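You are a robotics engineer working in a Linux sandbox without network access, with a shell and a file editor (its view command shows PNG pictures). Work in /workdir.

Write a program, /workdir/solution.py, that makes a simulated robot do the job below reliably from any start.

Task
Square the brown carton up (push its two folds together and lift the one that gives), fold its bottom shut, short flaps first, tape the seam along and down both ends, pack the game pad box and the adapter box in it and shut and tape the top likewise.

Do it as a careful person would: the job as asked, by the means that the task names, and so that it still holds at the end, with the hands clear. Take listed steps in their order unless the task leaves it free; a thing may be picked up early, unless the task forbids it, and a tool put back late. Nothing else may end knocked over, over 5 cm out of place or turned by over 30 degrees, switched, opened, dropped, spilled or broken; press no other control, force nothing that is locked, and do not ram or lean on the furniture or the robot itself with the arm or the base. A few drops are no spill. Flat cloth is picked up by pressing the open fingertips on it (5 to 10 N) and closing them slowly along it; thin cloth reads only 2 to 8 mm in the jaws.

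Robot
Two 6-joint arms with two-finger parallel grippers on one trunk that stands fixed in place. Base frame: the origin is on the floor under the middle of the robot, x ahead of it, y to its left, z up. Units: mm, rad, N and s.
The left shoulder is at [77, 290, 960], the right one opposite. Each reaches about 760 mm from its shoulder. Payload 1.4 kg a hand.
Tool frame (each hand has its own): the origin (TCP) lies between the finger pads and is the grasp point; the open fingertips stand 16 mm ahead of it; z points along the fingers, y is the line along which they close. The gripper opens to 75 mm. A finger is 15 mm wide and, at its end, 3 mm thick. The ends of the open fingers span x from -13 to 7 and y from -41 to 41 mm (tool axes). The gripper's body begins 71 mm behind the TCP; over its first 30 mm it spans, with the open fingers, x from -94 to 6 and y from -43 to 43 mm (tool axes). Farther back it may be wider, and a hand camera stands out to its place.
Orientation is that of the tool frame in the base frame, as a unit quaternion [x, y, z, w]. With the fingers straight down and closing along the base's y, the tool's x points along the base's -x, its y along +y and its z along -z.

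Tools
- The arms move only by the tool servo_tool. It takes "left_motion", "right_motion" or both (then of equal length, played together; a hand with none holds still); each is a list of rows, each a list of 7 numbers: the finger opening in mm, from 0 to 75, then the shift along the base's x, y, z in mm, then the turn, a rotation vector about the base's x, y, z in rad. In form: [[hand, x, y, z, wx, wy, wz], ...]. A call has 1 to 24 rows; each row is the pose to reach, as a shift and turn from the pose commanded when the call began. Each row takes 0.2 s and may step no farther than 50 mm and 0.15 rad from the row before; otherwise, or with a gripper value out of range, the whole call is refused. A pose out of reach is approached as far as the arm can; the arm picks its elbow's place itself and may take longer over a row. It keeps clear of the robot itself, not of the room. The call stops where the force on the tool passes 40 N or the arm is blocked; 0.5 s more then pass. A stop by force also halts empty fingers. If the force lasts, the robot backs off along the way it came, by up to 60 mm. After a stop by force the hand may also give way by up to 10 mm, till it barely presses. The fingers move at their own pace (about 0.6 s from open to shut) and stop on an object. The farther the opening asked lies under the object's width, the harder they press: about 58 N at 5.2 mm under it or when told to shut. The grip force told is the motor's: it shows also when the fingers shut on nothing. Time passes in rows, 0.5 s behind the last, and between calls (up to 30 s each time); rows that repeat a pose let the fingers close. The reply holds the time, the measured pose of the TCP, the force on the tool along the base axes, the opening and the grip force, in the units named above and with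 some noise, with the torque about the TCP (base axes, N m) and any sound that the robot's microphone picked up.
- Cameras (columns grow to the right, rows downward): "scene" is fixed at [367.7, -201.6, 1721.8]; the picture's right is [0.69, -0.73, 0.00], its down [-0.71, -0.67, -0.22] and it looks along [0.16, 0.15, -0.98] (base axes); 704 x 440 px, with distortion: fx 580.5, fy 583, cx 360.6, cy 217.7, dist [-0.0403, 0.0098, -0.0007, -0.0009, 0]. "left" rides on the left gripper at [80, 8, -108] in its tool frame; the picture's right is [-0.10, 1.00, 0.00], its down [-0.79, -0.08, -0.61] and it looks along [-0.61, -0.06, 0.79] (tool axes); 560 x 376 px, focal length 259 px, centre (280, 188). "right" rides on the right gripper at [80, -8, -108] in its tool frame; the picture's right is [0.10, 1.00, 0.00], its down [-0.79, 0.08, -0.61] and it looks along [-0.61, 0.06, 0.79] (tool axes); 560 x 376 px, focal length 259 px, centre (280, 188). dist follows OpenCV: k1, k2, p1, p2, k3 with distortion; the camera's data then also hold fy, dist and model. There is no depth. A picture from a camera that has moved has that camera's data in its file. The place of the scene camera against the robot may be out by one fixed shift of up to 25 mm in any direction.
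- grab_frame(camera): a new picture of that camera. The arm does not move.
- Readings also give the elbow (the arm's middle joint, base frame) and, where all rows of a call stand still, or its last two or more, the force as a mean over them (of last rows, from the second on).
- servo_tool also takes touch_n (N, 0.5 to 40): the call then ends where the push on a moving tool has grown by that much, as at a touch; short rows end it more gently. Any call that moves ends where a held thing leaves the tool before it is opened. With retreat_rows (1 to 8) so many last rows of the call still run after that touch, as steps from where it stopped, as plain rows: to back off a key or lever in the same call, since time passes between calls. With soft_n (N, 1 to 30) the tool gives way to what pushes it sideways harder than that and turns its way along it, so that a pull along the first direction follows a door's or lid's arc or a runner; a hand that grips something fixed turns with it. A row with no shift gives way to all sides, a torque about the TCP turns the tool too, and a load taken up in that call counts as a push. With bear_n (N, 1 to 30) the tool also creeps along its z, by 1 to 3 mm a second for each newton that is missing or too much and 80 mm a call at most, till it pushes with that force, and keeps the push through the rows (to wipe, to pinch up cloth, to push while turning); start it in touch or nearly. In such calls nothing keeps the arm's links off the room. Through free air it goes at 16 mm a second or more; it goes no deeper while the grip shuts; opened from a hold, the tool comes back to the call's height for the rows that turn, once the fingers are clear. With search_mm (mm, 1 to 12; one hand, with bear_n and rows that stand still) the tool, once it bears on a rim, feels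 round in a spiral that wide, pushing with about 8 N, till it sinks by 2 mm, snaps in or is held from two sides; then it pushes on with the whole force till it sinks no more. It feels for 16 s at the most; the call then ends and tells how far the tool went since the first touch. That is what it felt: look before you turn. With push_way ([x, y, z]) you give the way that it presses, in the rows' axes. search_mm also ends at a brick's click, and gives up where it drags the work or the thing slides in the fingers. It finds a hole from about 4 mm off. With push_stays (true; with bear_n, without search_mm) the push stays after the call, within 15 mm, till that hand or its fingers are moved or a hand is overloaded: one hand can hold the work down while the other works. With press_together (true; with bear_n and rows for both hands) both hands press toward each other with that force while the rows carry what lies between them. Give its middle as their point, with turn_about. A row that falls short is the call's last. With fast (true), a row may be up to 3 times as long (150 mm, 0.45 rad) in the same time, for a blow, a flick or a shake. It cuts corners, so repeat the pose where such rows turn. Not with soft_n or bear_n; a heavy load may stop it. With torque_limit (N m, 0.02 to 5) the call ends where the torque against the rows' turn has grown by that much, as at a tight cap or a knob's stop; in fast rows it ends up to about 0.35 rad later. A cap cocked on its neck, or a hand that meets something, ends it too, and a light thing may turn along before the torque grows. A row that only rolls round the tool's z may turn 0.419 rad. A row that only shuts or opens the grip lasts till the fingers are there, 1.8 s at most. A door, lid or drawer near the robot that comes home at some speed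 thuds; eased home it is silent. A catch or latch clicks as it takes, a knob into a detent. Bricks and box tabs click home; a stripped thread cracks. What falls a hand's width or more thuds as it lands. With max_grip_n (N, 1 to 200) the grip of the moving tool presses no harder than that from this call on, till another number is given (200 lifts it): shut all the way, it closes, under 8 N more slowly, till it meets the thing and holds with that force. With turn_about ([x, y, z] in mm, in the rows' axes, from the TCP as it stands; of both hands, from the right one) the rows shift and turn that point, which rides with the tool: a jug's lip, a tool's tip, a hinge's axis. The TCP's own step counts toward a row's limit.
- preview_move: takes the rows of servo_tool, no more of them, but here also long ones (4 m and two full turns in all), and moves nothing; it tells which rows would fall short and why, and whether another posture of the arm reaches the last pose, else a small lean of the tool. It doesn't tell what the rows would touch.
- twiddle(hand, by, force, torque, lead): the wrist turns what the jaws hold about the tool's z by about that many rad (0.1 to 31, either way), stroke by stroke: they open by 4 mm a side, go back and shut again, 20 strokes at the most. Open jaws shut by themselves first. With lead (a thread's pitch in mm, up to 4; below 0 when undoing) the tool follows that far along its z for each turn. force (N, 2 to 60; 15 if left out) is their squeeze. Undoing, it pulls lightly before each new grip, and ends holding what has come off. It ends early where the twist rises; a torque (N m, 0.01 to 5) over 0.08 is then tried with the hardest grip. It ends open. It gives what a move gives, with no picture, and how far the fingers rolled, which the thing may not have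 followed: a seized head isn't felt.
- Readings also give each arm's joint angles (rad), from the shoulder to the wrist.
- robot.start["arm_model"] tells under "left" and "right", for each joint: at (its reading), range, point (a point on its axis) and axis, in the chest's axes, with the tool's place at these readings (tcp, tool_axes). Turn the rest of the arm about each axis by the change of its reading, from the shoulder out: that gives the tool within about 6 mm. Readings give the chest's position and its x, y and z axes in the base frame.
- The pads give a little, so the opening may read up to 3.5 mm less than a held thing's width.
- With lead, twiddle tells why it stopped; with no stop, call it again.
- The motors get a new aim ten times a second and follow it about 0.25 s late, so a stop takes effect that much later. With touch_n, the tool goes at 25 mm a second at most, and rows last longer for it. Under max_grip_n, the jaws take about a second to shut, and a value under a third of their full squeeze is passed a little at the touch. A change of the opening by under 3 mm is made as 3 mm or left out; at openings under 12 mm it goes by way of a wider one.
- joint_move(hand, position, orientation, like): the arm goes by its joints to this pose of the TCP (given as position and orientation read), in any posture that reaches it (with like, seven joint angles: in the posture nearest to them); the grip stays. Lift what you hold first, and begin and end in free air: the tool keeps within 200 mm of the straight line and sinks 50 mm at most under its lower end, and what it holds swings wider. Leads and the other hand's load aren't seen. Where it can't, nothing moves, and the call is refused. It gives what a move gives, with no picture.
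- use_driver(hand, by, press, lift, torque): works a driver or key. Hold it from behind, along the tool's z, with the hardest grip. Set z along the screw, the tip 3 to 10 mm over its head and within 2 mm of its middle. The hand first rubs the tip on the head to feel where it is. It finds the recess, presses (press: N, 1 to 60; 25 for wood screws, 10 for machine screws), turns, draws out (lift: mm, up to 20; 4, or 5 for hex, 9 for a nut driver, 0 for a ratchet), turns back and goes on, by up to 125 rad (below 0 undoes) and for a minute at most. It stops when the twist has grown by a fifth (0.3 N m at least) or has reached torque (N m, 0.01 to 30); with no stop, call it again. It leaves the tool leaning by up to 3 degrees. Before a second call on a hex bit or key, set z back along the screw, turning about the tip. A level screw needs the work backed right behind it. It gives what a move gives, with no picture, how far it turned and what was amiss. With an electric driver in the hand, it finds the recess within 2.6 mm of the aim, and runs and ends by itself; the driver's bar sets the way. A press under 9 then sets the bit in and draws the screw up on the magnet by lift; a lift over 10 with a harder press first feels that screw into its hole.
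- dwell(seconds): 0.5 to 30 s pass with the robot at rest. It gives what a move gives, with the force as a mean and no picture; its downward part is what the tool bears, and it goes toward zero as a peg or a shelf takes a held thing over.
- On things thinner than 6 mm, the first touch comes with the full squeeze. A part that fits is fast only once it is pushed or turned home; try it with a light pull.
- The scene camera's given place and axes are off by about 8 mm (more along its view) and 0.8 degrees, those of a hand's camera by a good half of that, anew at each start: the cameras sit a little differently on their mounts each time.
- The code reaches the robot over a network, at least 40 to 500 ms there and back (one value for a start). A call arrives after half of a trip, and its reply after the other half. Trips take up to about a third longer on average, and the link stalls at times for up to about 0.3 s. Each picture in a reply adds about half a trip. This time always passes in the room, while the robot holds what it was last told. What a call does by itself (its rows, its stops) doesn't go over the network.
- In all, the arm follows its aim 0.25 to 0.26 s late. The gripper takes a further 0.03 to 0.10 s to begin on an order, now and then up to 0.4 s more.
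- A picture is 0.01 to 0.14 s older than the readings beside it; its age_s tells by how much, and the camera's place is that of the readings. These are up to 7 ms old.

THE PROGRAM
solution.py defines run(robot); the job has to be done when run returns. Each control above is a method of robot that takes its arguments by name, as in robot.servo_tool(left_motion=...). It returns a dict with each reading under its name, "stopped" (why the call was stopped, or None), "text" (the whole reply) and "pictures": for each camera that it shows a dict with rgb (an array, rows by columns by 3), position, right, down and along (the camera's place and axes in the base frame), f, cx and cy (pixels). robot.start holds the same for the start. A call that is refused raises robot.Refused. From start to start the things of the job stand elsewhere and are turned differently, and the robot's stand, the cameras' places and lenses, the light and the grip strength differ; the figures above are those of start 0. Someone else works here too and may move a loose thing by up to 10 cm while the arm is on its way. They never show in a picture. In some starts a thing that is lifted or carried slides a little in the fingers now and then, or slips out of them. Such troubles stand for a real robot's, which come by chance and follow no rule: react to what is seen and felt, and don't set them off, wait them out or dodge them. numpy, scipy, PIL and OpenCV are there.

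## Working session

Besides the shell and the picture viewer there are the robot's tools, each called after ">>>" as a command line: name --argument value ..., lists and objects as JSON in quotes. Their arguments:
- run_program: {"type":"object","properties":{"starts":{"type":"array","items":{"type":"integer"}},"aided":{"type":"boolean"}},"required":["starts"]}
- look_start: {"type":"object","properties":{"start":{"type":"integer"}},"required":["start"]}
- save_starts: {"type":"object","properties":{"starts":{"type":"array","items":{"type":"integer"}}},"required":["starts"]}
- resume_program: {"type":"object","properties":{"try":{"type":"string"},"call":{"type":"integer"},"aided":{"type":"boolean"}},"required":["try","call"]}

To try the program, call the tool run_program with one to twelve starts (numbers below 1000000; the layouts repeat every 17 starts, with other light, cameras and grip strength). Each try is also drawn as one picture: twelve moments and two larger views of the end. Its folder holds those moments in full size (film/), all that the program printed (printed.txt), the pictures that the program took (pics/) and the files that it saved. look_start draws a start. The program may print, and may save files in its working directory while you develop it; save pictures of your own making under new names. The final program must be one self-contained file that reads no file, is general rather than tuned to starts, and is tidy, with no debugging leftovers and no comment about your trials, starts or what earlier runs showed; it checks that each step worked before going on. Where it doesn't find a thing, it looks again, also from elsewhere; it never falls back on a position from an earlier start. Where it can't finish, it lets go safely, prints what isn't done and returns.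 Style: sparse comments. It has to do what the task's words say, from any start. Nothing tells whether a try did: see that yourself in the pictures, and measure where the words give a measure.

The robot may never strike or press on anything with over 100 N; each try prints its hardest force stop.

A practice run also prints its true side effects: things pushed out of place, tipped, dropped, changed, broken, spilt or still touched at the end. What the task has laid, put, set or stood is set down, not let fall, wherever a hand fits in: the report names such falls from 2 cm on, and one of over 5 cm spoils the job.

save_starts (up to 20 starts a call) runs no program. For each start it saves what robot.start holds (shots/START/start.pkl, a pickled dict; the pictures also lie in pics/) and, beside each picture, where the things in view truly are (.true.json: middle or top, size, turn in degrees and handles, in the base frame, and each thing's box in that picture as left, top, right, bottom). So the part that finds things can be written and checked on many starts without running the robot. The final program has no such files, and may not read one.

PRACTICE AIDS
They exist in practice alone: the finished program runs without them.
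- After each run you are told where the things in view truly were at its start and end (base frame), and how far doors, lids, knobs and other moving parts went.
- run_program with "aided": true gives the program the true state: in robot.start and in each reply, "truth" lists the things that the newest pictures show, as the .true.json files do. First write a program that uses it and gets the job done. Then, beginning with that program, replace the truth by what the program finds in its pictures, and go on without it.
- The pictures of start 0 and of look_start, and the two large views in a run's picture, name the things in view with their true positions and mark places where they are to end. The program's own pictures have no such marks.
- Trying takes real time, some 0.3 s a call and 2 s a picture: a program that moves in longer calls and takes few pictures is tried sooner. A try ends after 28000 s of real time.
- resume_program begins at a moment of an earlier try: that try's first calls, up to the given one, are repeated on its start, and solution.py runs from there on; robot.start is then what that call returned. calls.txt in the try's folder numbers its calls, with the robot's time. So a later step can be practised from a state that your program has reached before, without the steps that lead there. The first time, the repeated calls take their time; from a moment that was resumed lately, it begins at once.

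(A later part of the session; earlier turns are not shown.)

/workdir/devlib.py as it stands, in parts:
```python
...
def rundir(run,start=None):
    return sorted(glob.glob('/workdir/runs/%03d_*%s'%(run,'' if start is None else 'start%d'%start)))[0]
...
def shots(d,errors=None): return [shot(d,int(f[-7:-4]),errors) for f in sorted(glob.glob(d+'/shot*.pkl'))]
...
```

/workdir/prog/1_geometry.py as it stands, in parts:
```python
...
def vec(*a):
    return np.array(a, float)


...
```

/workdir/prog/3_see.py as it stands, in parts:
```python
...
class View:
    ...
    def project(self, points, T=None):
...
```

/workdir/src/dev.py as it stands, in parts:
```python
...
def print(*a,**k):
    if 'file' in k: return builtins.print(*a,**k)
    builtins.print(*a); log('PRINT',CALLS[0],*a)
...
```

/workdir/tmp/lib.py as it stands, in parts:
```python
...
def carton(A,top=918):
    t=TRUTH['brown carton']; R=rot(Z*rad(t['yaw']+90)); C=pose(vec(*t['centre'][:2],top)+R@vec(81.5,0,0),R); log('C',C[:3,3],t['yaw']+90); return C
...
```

```bash
cd /workdir
./p <<'E'
d=rundir(62,60); S=[v for v in shots(d) if v.s['call']>253]
ims=[]
for v in S:
    t=v.truth.get('red tape gun')
    if t and v.camera=='right' and len(ims)<2: ims.append(v.rgb)
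v=[v for v in S if v.camera=='scene'][0]; c=v.project(vec(503,-566,767)).astype(int)
ims.append(cv2.resize(v.rgb[max(c[1]-94,0):c[1]+94,max(c[0]-140,0):c[0]+140],(560,376)))
d=rundir(62,67); S=[v for v in shots(d) if v.s['call']>221 and v.camera=='right' and 'red tape gun' in v.truth]
ims.append(S[1].rgb)
print(len(ims))
while len(ims)<4: ims.append(ims[-1]*0)
cv2.imwrite('tmp/a.png',np.vstack([np.hstack(ims[:2]),np.hstack(ims[2:4])])[:,:,::-1])
E
./L 62 60 seal | sed -n '/PRINT/,$p' | grep -v '#' | head -12; N=400 ./L 62 60 seal | sed -n '/PRINT/,$p' | grep -v '#' | head -12
```

```text
PRINT 253 Trying to seal: the move was stopped (stopped in row 11 (right hand): the held thing left the tool; the commanded pose is now the measured one).
FAILED call 253 play:raise Failed(f"the move was stopped ({st < travel:self.play({h: evenly(links_for(h, way)[1 < travel:self.arms.travel(self.blocks(), grip, ** < s
  withdrawn 261 False
   locate tape gun ['scene'] [ 565.9 -351.4   55.6] shown 0.0 bare 1.0 unsure [10.9 10.8  3.7] 2
   locate tape gun ['scene'] [ 506.6 -512.1  -41.1] shown 0.0 bare 0.0 unsure [12. 12.  6.] 0
   locate tape gun ['right', 'scene'] [ 566.6 -352.2   54.9] shown 0.0 bare 1.0 unsure [11.6  9.8  3.8] 2
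   locate tape gun ['right', 'scene'] [ 499.9 -585.3  132.8] shown 0.16 bare 0.0 unsure [1.9 2.4 4. ] 29
   locate tape gun ['right', 'scene'] [ 566.1 -351.6   55.4] shown 0.0 bare 1.0 unsure [10.9 10.8  3.7] 2
   locate tape gun ['right', 'scene'] [ 490.4 -569.7  187.6] shown 0.16 bare 0.14 unsure [3.4 7.5 3.4] 15
   locate tape gun ['right', 'scene'] [ 566.  -351.5   55.5] shown 0.0 bare 1.0 unsure [10.9 10.8  3.7] 2
   locate tape gun ['right', 'scene'] [ 505.8 -555.9  179.6] shown 0.45 bare 0.11 unsure [1.1 1.1 1.3] 33
   REACH 275 right -0.58Traceback (most recent call last):
  File "/workdir/w/_s.py", line 8, in <module>
    ims.append(cv2.resize(v.rgb[max(c[1]-94,0):c[1]+94,max(c[0]-140,0):c[0]+140],(560,376)))
               ~~~~~~~~~~^^^^^^^^^^^^^^^^^^^^^^^^^^^^^^^^^^^^^^^^^^^^^^^^^^^^^^^^^^^^^^^^^^
cv2.error: OpenCV(4.12.0) /io/opencv/modules/imgproc/src/resize.cpp:4208: error: (-215:Assertion failed) !ssize.empty() in function 'resize'
```

View /workdir/tmp/a.png

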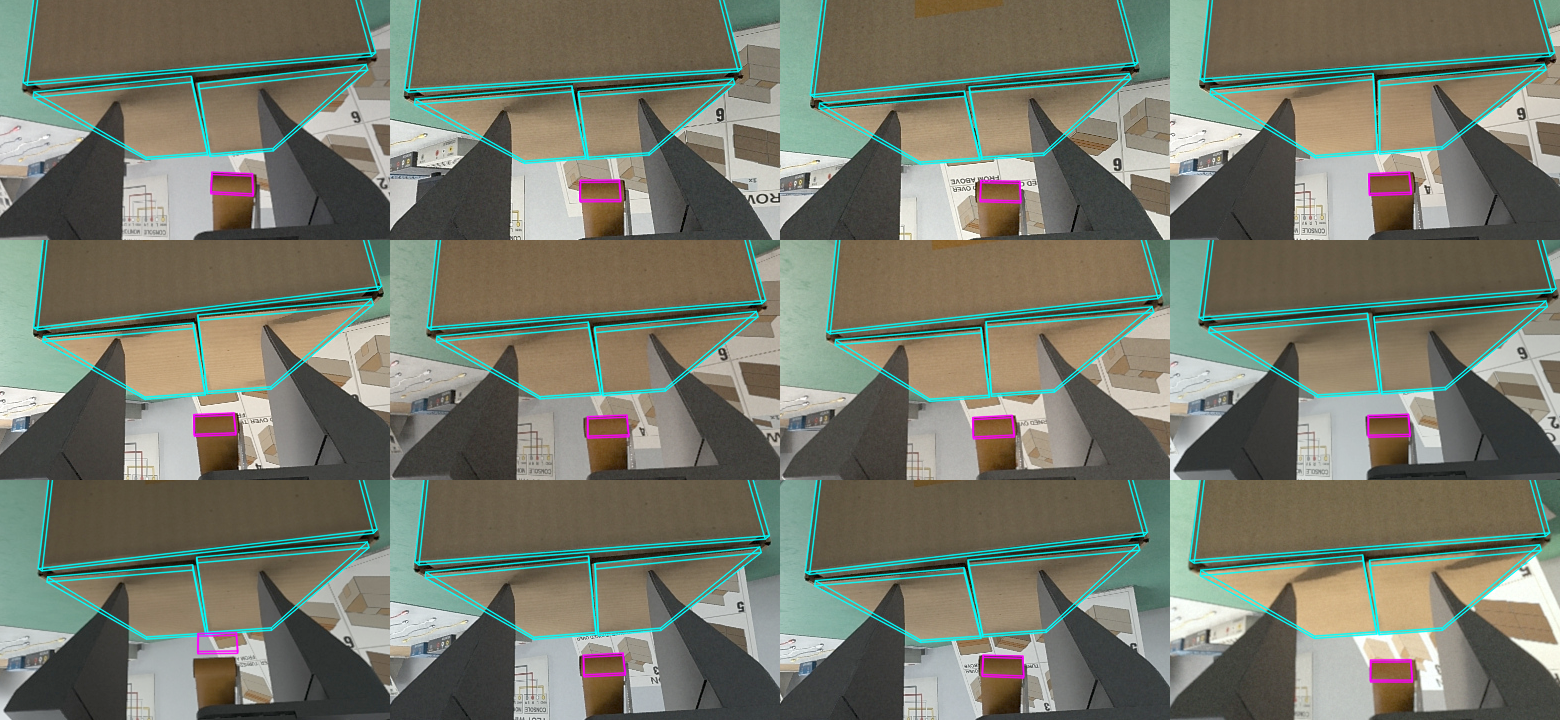

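```bash
cd /workdir && ./p <<'E'
def crop(v,p,w=150):
    c=v.project(vec(*p)).astype(int); im=cv2.copyMakeBorder(v.rgb,400,400,400,400,0)
    return cv2.resize(im[c[1]+400-w*2//3:c[1]+400+w*2//3,c[0]+400-w:c[0]+400+w],(540,360),interpolation=cv2.INTER_CUBIC)
ims=[]
for s,c,p in ((60,253,(503,-566,767)),(67,221,(537,-565,769))):
    S=[v for v in shots(rundir(62,s)) if v.s['call']>c and v.camera=='right' and 'red tape gun' in v.truth]
    ims+=[crop(v,p) for v in S[1:3]]
cv2.imwrite('tmp/a.png',np.vstack([np.hstack(ims[:2]),np.hstack(ims[2:4])])[:,:,::-1])
E
```

```text
(no output)
```

View /workdir/tmp/a.png

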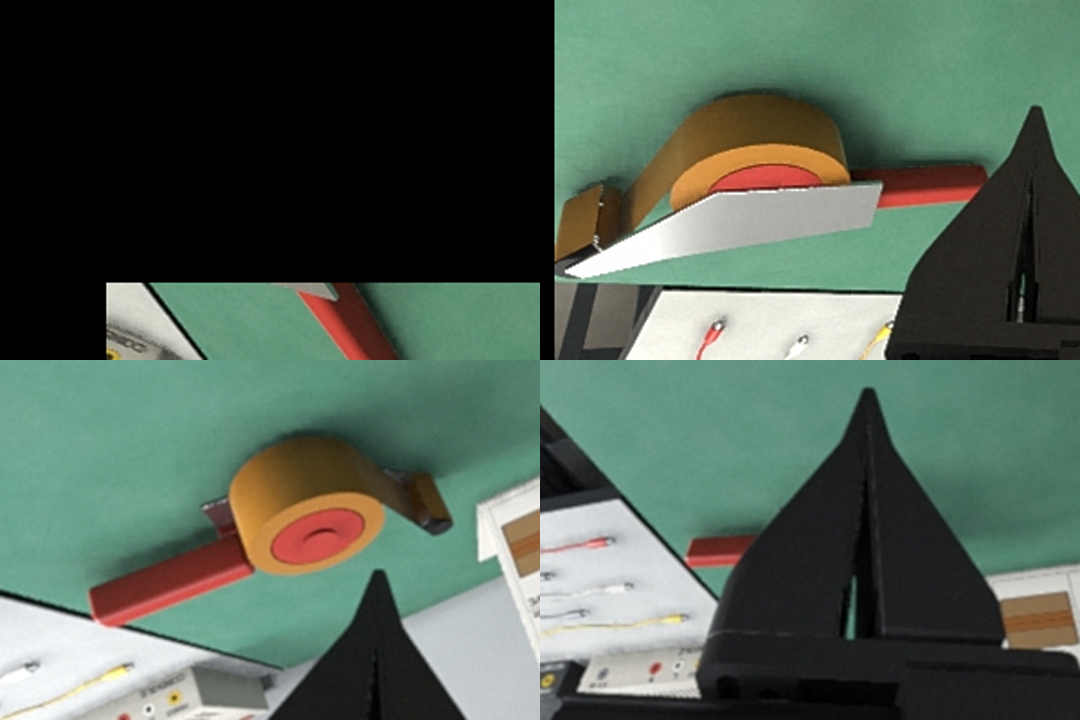

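```bash
cd /workdir && for k in "confirm tape gun" "confirm game" "confirm adapter" "confirm carton" "  pinch" "inside game" "inside adapter"; do echo "$k: $(grep -h "$k" runs/062_*/log.txt | awk '{print $NF}' | sort -n | tr '\n' ' ')"; done; echo; grep -h "   lift tape" runs/062_*/log.txt | sed 's/.*gun//' | tr -s ' ' | tr '\n' ' '; echo; grep -h "   lift [ga]" runs/062_*/log.txt | sed 's/.*box//' | tr -s ' '| tr '\n' ' '; echo; grep -h "easiest (-\?1, -\?[0-9]*) " runs/06[012]_*/log.txt | sort | uniq -c; grep -h "@sight" runs/062_*/log.txt | tr -s ' ' | tr '\n' ' '; B=6 ./F 62 57 | head -9;  grep -h "   tape\|places" runs/062_start{57,59,66}/log.txt | tr -s ' ' | cut -c1-90 | head -40
```

```text
confirm tape gun: 0.0 0.0 0.0 0.0 0.0 0.0 0.0 0.0 0.0 0.0 0.0 0.0 0.0 0.0 0.0 0.0 0.0 0.0 0.0 0.0 0.0 0.0 0.0 0.0 0.0 0.0 0.03 
confirm game: 0.12 0.12 0.12 0.12 0.16 0.16 0.32 0.34 0.36 
confirm adapter: 0.12 0.12 0.12 0.14 0.16 
confirm carton: 0.0 0.0 0.0 0.0 0.0 0.0 0.0 0.0 0.0 0.0 0.0 0.0 0.0 0.0 0.0 0.0 0.0 0.0 0.01 0.02 0.02 0.02 0.02 0.02 0.05 0.06 0.08 
  pinch: 0.41 0.5 0.77 0.81 0.9 1.01 1.07 1.15 1.16 1.16 1.24 1.26 1.32 1.37 1.47 1.53 1.57 1.61 1.66 1.67 1.67 1.69 1.71 1.73 1.74 1.76 1.79 1.84 1.86 1.9 1.9 1.96 2.05 2.06 2.06 2.08 2.23 2.45 2.58 2.58 2.6 2.62 2.73 2.76 2.8 3.06 3.1 3.19 3.36 4.13 
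inside game: 0.08 0.08 0.08 0.08 0.08 
inside adapter: 0.03 0.04 0.04 0.04 0.05 

 [ 0.4 -0.1 2. ]  [ 0.6 -0.5 1.6]  [-0.8 0.5 6.9]  [-0.1 -0.2 0.7]  [ 0.9 -1.6 0.6]  [ 1.8 -3.7 11.1]  [ 0.4 -1.9 10.2]  [ 0.2 -0.9 7.5]  [ 0.5 -0. 2.6]  [ 0.4 -1.4 1.5]  [ 0.1 -0.9 6.5]  [0.7 1.1 4.7]  [ 0.4 -0.2 0.3]  [0.5 0.7 0.8]  [ 1.5 -1.9 2.5]  [0.5 0.4 2.2]  [ 0.1 0.1 -0.3]  [0.4 1. 1. ]  [ 1. -0.4 1.5]  [ 1.2 -1.3 1.7]  [-0.1 0.1 -0.3]  [-0.7 -1.6 2.8]  [-1.3 -0.2 -0.2]  [ 0.1 -0.1 1. ]  [-0.3 -0.2 2.3]  [0.8 1.4 3.6]  [-0.8 0.4 -0.1] 
 [ 0.3 -0.2 2.9]  [ 0.6 -1.4 3.3]  [ 1.3 -0.5 0.9]  [ 1.1 -1.1 0.4]  [ 0. -0.9 0.5]  [ 1.4 -0.4 1. ]  [ 0.2 -0.4 0.8]  [ 1.1 -0.5 0.1]  [-1. 0.8 0.2]  [ 1.6 -1. 0.7]  [-0.4 0.4 1. ]  [-0.7 0.6 -0.8] 
      3    easiest (-1, -18) 0.0
     32    easiest (-1, 0) 0.0
@sight [ 0.9 -0.2 5.4] [113 59] @sight [2.3 0.6 6.3] [106 56] @sight [-0. 0.6 6.3] [106 46] @sight [ 1.9 -0.3 5.7] [106 46] @sight [-0.1 -0.7 5.7] [104 45] @sight [2. 0.3 6.7] [114 46] @sight [0.2 0.2 6.9] [115 49] @sight [ 2.8 -0.6 -0. ] [115 43] @sight [ 1.5 -1.7 0. ] [116 43] @sight [1.9 2.3 9.3] [101 48] @sight [0.2 0.2 9.8] [97 43] @sight [1.6 0.4 6.3] [123 44] @sight [0.1 0.1 5.9] [123 45] @sight [3. 1.6 7.8] [119 40] @sight [-0.7 -0.1 7.7] [123 43] @sight [ 0.6 -0.9 -2.2] [124 52] @sight [ 4.4 -0.4 -1.5] [106 50] @sight [-0.4 0. -1.4] [106 41] @sight [1.5 1. 6.2] [127 55] @sight [0.3 0.8 6.3] [126 50] @sight [3.2 0.4 7.6] [126 51] @sight [-0.4 0.2 7.3] [121 47] @sight [ 3.3 -1.6 5.6] [128 40] @sight [-1.3 -0.6 5.4] [124 48] ## 062_start57 == end call 513 t 1014
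   easiest (1, 90, 1) 0.0
  #126 bT=90.3 fT=90.3 lT=90 lW=87.6 rW=87.6 [465, -8, 792] y-30.0 t90
   locate tape gun ['scene', 'right'] [ 436.5 -502.2   55.7] shown 0.77 bare 0.0 unsure [0.4 0.4 0.2] 113
   confirm tape gun 0.0
   lift tape gun [ 1.8 -3.7 11.1]
PRINT 479 Trying to back: the fingers do not get down beside the tape gun.
FAILED call 479 lift:require(arms.miss(**{hand: T}) < 11, f"t < move_gun:job.lift("right", gun, gun_grip(*plan[1: < put_gun_back:move_gun(job, job.gun.home, 20)
  #129 bB=90 fT=90.3 lT=90 lW=87.6 rW=87.6 [465, -8, 792] y-30.0 t90
 tape scene (-100, 5) [58 53 52 48 50 55 56 59 58 61 65]
 places left end 200
 tape left (113.0, -18) [32 26 20 17]
 places right end 28
 tape right (-113.0, -18) [69 72 73 77]
 tape scene (-100, 5) [53 52 50 51 53 54 62 60 60 64 63]
 places left end 200
 tape left (113.0, -18) [10 11 13 16]
 tape left (113.0, -18) [53 54 54 57]
 places right end 40
 tape right (-113.0, -18) [79 81 81 77]
 tape scene (-100, 5) [66 61 62 60 58 55 50 48 44 38 36]
 places left end 200
 tape left (113.0, -18) [-99 -99 -99 -99]
 tape left (113.0, -18) [47 50 51 51]
 places right end 18
 tape right (-113.0, -18) [-99 -99 -99 -99]
 tape right (-113.0, -18) [60 58 57 55]
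 tape scene (-100, 5) [62 61 58 57 52 49 48 44 39 37 34]
 places left end 200
 tape left (113.0, -18) [39 34 38 39]
 places right end 38
 tape right (-113.0, -18) [-99 -99 -99 -99]
 tape right (-113.0, -18) [62 65 58 57]
 tape scene (-100, 5) [67 65 64 62 59 58 54 52 51 50 53]
 places left end 200
 tape left (113.0, -18) [67 59 54 51]
 places right end 18
 tape right (-113.0, -18) [59 59 57 59]
 tape scene (-100, 5) [65 64 62 60 57 54 52 51 48 50 51]
 places left end 200
 tape left (113.0, -18) [47 39 39 37]
 places right end 30
 tape right (-113.0, -18) [54 54 58 62]
```

```bash
cd /workdir && cat prog/7_flaps.py; cat dry.py | head -90
```

```text
# ---------------------------------------------------------------- folding the flaps

def on_short_flap(C, hand, angle, off=0.0, force=0.0, x=0.0):
    out = Y * SIDE[hand]
    along, normal = Z * cos(angle) - out * sin(angle), out * cos(angle) + Z * sin(angle)
    R = pointing(-90 * SIDE[hand], np.interp(angle, (0, 90, 135), (42, 50, 62)))
    T = C @ tip_at(x * X + 110 * out + 55 * along + (6 + off) * normal, R)
    return loaded(hand, T, (-force * C[:3, :3] @ normal, TIP))


def push_short_flaps(job, grip, left_x, left_end):
    """Pushes both short flaps in at once, so far that they spring back level, and leaves the hands on them."""
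    arms, carton, x = job.arms, job.carton, {"left": left_x, "right": 0}
    carry(job, work_place(job, 400, -7, 100))
    job.approach(carton, lambda: {h: on_short_flap(carton.mouth, h, 0, 40, 0, x[h]) for h in HANDS}, grip)
    C, end = carton.mouth, {"left": left_end, "right": 152}
    arms.go(rest=1, **{h: on_short_flap(C, h, 0, 12, 0, x[h]) for h in HANDS})
    job.confirm(carton, "scene")
    steps = [(3, 1), (10, 1), *((angle, 3) for angle in range(20, 141, 10)), (152, 4)]
    arms.go(step=6, **{h: [on_short_flap(C, h, min(angle, end[h]), 0, force, x[h]) for angle, force in steps] for h in HANDS})
    log('short', *(at(inv(C), arms[h].tip) for h in HANDS))
    require(arms.miss(**{h: on_short_flap(C, h, end[h], 0, 0, x[h]) for h in HANDS}) < 15, "a short flap does not fold")
    arms.wait(9)
    carton.shape[[RIGHT, LEFT]] = 86
    return C


def off_short_flap(C, hand):
    return [on_short_flap(C, hand, angle) for angle in (130, 110, 90, 70)] + [on_short_flap(C, hand, 60, 50)]


def fold_bottom_short_flaps(job):
    C = push_short_flaps(job, {h: 75 for h in HANDS}, 0, 152)
    job.arms.go(step=8, **{h: off_short_flap(C, h) for h in HANDS})
    job.travel(left=PARK["left"])
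    job.find(job.carton, "left")


def fold_top_short_flaps(job):
    """The boxes keep the left flap from being bent far enough, so it is held down till the far long flap catches it."""
    arms, carton = job.arms, job.carton
    if carton.shape[FAR] > 15:
        return
    C = push_short_flaps(job, {"left": 0, "right": 75}, -25, 105)
    holding = loaded("left", C @ tip_at(vec(-30, 66, 0), pointing(-90, 38)), (-4 * Z, TIP))
    arms.go(step=8, rest=1, left=holding, right=off_short_flap(C, "right"))
    arms.go(right=shifted(arms.right.aim, vec(0, -50, 70)))

    def tucking(angle, twist, out=56):
        return pinching(at(carton.mouth, (81.5, -62, 4)), carton.place[2], 90 - angle, -1, twist, out)

    twist, = job.easiest([(t,) for t in range(-35, -9, 5)], lambda t: {"right": [tucking(0, t, 112), tucking(0, t), tucking(54, t)]},
                         cost=lambda t: abs(t + 20) / 1000)
    job.approach(carton, lambda: {"right": tucking(0, twist, 112)}, {"right": 40})
    pinch(job, [tucking(0, twist)])
    arms.go(step=5, turn=0.04, right=[loaded("right", tucking(angle, twist), (-3 * Z, np.zeros(3)), torque=-0.5 * C[:3, 1])
                                      for angle in (15, 30, 42, 54)])
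    arms.wait(5)
    require(job.right.width > 1.2, "the long flap has slipped out")
    arms.go(right=tucking(31, twist), step=5, turn=0.05, rest=1)
    arms.fingers(right=30)
    arms.go(right=tucking(29, twist, 115), step=10)
    arms.go(left=[backed(arms.left.aim, 20), shifted(backed(arms.left.aim, 60), 20 * Z)], step=10)
    carton.shape[FAR] = 29
    job.travel(left=PARK["left"])
    job.find(carton, "left")


class LongFlap:
    """The far flap with the left hand's shut fingers, or the near one with the right hand's open fingers, at
    `along` on the seam."""

    def __init__(self, C, hand, along, pitches):
        self.hand, self.out, self.pitches = hand, C[:3, 0] * SIDE[hand], pitches
        self.crease = at(C, (80 * SIDE[hand], along, 4))
        self.heading = math.degrees(math.atan2(C[1, 0], C[0, 0])) + (-140 if hand == "left" else 0)

    def normal(self, angle):
        return self.out * cos(angle) + Z * sin(angle)

    def touch(self, angle, radius, off=0.0, force=0.0, push=None):
        tip = self.crease + radius * self.normal(angle + 90) + (8 + off) * self.normal(angle)
        T = tip_at(tip, pointing(self.heading, np.interp(angle, (10, 70), self.pitches)))
        return loaded(self.hand, T, (-force * self.normal(angle if push is None else push), TIP))

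    def read(self, arms):
        """The flap's angle and the fingertips' distance from its crease."""
        d = arms[self.hand].tip - self.crease
        radius = math.sqrt(max((d @ self.out) ** 2 + d[2] ** 2 - 64, 1))
        return math.degrees(math.atan2(-d @ self.out, d[2]) + math.atan2(8, radius)), radius


def first_touch(angle):
    return min(angle, 45) if angle > 15 else -4


def fold(job, flap, back, height):
    """Folds a long flap down in small steps, while the other hand backs the carton at this height."""
    arms, side = job.arms, FAR if flap.hand == "left" else NEAR
    angle, force, radius = first_touch(job.carton.shape[side]), 4.2, 58
    home, backing = flap.crease, at(back.touch(0, height, -1), TIP)
    arms.go(step=8, **{flap.hand: [flap.touch(0, 58, 13), flap.touch(angle, 58, 5 if side == FAR else 8)],
                       back.hand: [back.touch(0, height, 10), back.touch(0, height, 1)]})
    for _ in range(18):
        push = max(angle, 0) + 3
        sideways = force * cos(push)
        arms.go(step=8, **{flap.hand: flap.touch(min(angle + 11, 88), 58 + np.clip((58 - radius) / 2, -8, 8), 0, force, push),
                           back.hand: back.touch(0, height, -1, max(sideways - 0.25 * force * sin(push), 0))})
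        give = (arms[back.hand].tip - backing) @ back.out
        flap.crease = home - flap.out * (max(give, -4) + 0.9 * sideways)
        angle, radius = flap.read(arms)
        force = np.clip(-arms[flap.hand].exerted() @ flap.normal(angle), 4.8, 9)
        log('   fold', flap.hand, angle, radius, force, give)
        require(abs(give) < 35 and 20 < radius < 90, "the carton gives way under a long flap")
        job.carton.shape[side] = max(job.carton.shape[side], angle / 2)
        if angle > 78:
            flap.crease = home - flap.out * max(give, -4)
            arms.go(step=8, rest=2, **{flap.hand: flap.touch(90, 56, 0, 9), back.hand: back.touch(0, height, 6)})
            return
    raise Failed("a long flap does not fold")


def straddling(C, z=0.0, force=0.0, x=0.0, y=75.0):
    """The left hand's open fingers on both long flaps."""
    return loaded("left", C @ tip_at(vec(x, y, 13 + z), pointing(-90, 52)), (-force * Z, TIP))


def long_flaps(C, along, right_pitches):
    return LongFlap(C, "left", along, (30, 40)), LongFlap(C, "right", along, right_pitches)


def fold_far_flap(job):
    """Bends the far long flap down and lets it spring back half way."""
    arms, carton = job.arms, job.carton

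    def beside():
        far, near = long_flaps(carton.mouth, 0, (40, 40))
        return {"left": far.touch(0, 60, 30), "right": near.touch(0, 40, 35)}

    job.approach(carton, beside, {"left": 0, "right": 75})
    far, near = long_flaps(carton.mouth, 0, (40, 40))
    fold(job, far, near, 24)
    arms.wait(6)
    arms.go(step=10, left=[far.touch(70, 58, 5), far.touch(45, 58, 20), far.touch(10, 40, 30)], right=near.touch(0, 40, 35))
    carton.shape[FAR] = 52


def fold_near_flap(job):
    """Folds the near long flap down and keeps it there till the left hand holds both."""
    arms, carton = job.arms, job.carton

    def beside():
        far, near = long_flaps(carton.mouth, -50, (76, 66))
        return {"left": far.touch(0, 10, 30), "right": near.touch(0, 70, 30)}

    job.approach(carton, beside, {"left": 0, "right": 75})
    far, near = long_flaps(carton.mouth, -50, (76, 66))
    fold(job, near, far, -6)
    carton.shape[NEAR] = 90
    arms.go(left=shifted(far.touch(0, 20, 25), 50 * Y))
    hold_shut(job)
    arms.go(step=10, right=[near.touch(90, 56), near.touch(90, 56, 50)])


def hold_shut(job):
    arms, carton = job.arms, job.carton
    job.approach(carton, lambda: {"left": straddling(carton.mouth, 75)}, {"left": 75})
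    C = carton.mouth
    arms.go(step=7, rest=2, left=[straddling(C, *step) for step in ((45, 0, -3), (25, 3, -6), (5, 6, -6), (0, 10, -4), (0, 16, -2))])
    log('straddle', at(inv(C), arms.left.tip))
    require(arms.miss(left=straddling(C)) < 25 and at(inv(C), arms.left.tip)[2] < 24, "the long flaps do not lie flat")
    carton.shape[[NEAR, FAR]] = 90
"""Dry run on a perfect mock robot without pictures. usage: dry.py FIRST LAST [run:start | layout ...]"""
import sys,os,glob,pickle,traceback,numpy as np,io
from scipy.spatial.transform import Rotation as Ro
os.makedirs('/workdir/tmp/dry',exist_ok=True); os.chdir('/workdir/tmp/dry'); sys.path.insert(0,'/workdir')
import solution as S
class Mock:
    class Refused(Exception): pass
    def __init__(s):
        s.T=dict(S.PARK); s.w={h:75 for h in S.HANDS}; s.t=0; s.n=0; s.start=s.reply(); s.job=None; s.held={}; s.worst={}
    def reply(s):
        r=dict(time=round(s.t,1),stopped=None,text='')
        for h in S.HANDS: r.update({h+'_position':s.T[h][:3,3],h+'_orientation':Ro.from_matrix(s.T[h][:3,:3]).as_quat(),h+'_grip_width':s.w[h]})
        return r
    def servo_tool(s,**k):
        s.n+=1; tr={h:[s.T[h]]*24 for h in S.HANDS}; n=0
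        for h in S.HANDS:
            rows=k.get(h+'_motion')
            if rows is None: continue
            Ts=[S.pose(s.T[h][:3,3]+r[1:4],S.rot(r[4:])@s.T[h][:3,:3]) for r in rows]; n=len(Ts); tr[h]=Ts
            s.T[h]=Ts[-1]; s.w[h]=rows[-1][0]
            if s.w[h]==0:
                f=[x.name for x in traceback.extract_stack()]
                s.w[h]=3 if 'pinch' in f else (24 if h=='right' else 55.5) if 'lift' in f else s.held.get(h,0)
            s.held[h]=s.w[h] if rows[-1][0]==0 else 0
        j=s.job; Bs={h:j.arms[h].balls(np.array([S.joints_for(h,T) for T in tr[h][:n]]),s.w[h]) for h in S.HANDS}
        nb={h:len(Bs[h][1])-len(j.arms[h].load) for h in S.HANDS}
        apart=(np.linalg.norm(Bs['left'][0][:,:nb['left'],None]-Bs['right'][0][:,None,:nb['right']],axis=-1)-Bs['left'][1][:nb['left'],None]-Bs['right'][1][:nb['right']]).min()
        if apart<35: S.log('   !! arms',S.CALLS[0],apart)
        for h in S.HANDS:
            if h+'_motion' not in k: continue
            m,r=Bs[h]; body=(S.distances(m[:,12:nb[h]],S.BODY)-r[12:nb[h]]).min()
            if body<10: S.log('   !! body',S.CALLS[0],h,body)
            for name,b in [('room',j.room[1:])]+[(t.name,t.blocks()) for t in (j.gun,*j.boxes) if t.on_table and not any(x.name in ('lift','lay') or (x.name=='put_in' and t in j.boxes) for x in traceback.extract_stack())]:
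                c=(S.distances(m,b)-r).min()
                if c<3: S.log('   !!',name,S.CALLS[0],h,c)
        s.t+=0.5+0.2*n; return s.reply()
    def dwell(s,seconds): s.t+=seconds; return s.reply()
S.Job.look=lambda s,c:c
S.Arm.torque=lambda s:np.zeros(6)
def _locate(s,*a,**k):
    if s.maybe: vars(s).update({k:v for k,v in s.maybe[0].items()},maybe=[])
    return True
S.Thing.locate=_locate; S.Thing.colours=lambda s,v:(1,0); S.sight_roller=lambda j:(3*(j.gun.grip is S.TAPING_GRIP),0,5); S.lies_inside=lambda j,b:j.travel(left=S.over_mouth(j.carton)) or True
S.tape_shows=lambda v,C,rows:np.ones((2,len(rows)),bool)*(v!='scene' )
_require=S.require
S.require=lambda c,t:_require(c or 'stick' in t,t)
S.DRY=True; S.Arm.now=property(lambda s:s.aim)
_loaded=S.loaded; LOW={}
def loaded(h,T,*a,**k):
    m=JOB[0].arms[h].margin(_loaded(h,T,*a,**k))
    if m<-0.03 and not any(x.name=='easiest' for x in traceback.extract_stack()): S.log('   !! ff',S.CALLS[0],h,m)
    return T
S.loaded=loaded; JOB=[None]
first,last=sys.argv[1:3]; names=[n for n,_ in S.DEV_STEPS]
LAY=pickle.load(open('/workdir/w/layouts.pkl','rb'))
for spec in sys.argv[3:] or sorted(LAY):
    S._LOG=io.StringIO(); S.CALLS[0]=0; m=Mock(); job=S.Job(S.Counted(m)); m.job=JOB[0]=job
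    if ':' in str(spec):
        r,st=spec.split(':'); c=pickle.load(open(glob.glob('/workdir/runs/%03d_*%s/ckpt_%s.pkl'%(int(r),st,first))[0],'rb')); S.thaw(job,c['state'])
    else: S.thaw(job,LAY[int(spec)])
    for h in S.HANDS: m.T[h]=job.arms[h].read=job.arms[h].sent; m.w[h]=job.arms[h].width
    try:
        for name,step in S.DEV_STEPS[names.index(first):names.index(last)+1]: S.log('==',name); step(job)
    except Exception: S.log('FAILED',S.CALLS[0],''.join(traceback.format_exc().splitlines(True)[-int(os.environ.get('TB',9)):]))
    L=S._LOG.getvalue().splitlines()
    if not os.environ.get('V'): L=[l for l in L if any(k in l for k in ('!!','REACH','FAILED','File','Error','Failed','==',*os.environ.get('K','@@').split(',')))]; L=[l for l,n in zip(L,L[1:]+['==']) if not(l.startswith('==') and n.startswith('=='))]
    print('#',spec,'t=%.0f calls=%d'%(m.t,m.n),' | '.join(l.strip()[:170] for l in L))
```

```bash
cd /workdir && for f in runs/062_*/log.txt; do awk '/easiest \([01.0-9]+, [0-9]+, -?1\)/{p=$2 $3 $4} /lift tape/{print p, $0; p="T"}' $f | tr -s ' ' | sed 's/lift tape gun//' | tr '\n' ' '; echo; done; cat mk.sh 2>/dev/null | head -3; cat ed p dr
```

```text
(1,90,1)  [ 0.4 -0.1 2. ] T  [ 0.6 -0.5 1.6] 
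(1,90,1)  [-0.8 0.5 6.9] T  [-0.1 -0.2 0.7] T  [ 0.9 -1.6 0.6] (1,90,1)  [ 1.8 -3.7 11.1] (1,90,1)  [ 0.4 -1.9 10.2] 
(1,90,1)  [ 0.2 -0.9 7.5] T  [ 0.5 -0. 2.6] T  [ 0.4 -1.4 1.5] (1,90,1)  [ 0.1 -0.9 6.5] 
(1,90,1)  [0.7 1.1 4.7] T  [ 0.4 -0.2 0.3] 
(1,90,1)  [0.5 0.7 0.8] T  [ 1.5 -1.9 2.5] T  [0.5 0.4 2.2] (1,90,1)  [ 0.1 0.1 -0.3] 
(1,90,1)  [0.4 1. 1. ] T  [ 1. -0.4 1.5] T  [ 1.2 -1.3 1.7] (1,90,1)  [-0.1 0.1 -0.3] 
(1,90,1)  [-0.7 -1.6 2.8] T  [-1.3 -0.2 -0.2] T  [ 0.1 -0.1 1. ] (1,90,1)  [-0.3 -0.2 2.3] 
(1,90,1)  [0.8 1.4 3.6] T  [-0.8 0.4 -0.1] 
#!/bin/bash
# usage: mk.sh parts... -> solution.py
cd /workdir; cat "$@" > solution.py; python3 -m py_compile solution.py
#!/bin/bash
cd /workdir; (cat w/ed.py; cat) | python3 -
#!/bin/bash
# run stdin as python with devlib loaded
cd /workdir; (echo "from devlib import *"; cat) > w/_s.py; PYTHONPATH=/workdir:$PYTHONPATH python3 w/_s.py
#!/bin/bash
cd /workdir; python3 dry.py "$@" | sed -e 's/np.float64//g' -e 's/ | /|/g' -e 's/File "\/workdir\/solution.py", //g' | cut -c1-${W:-1500}
```

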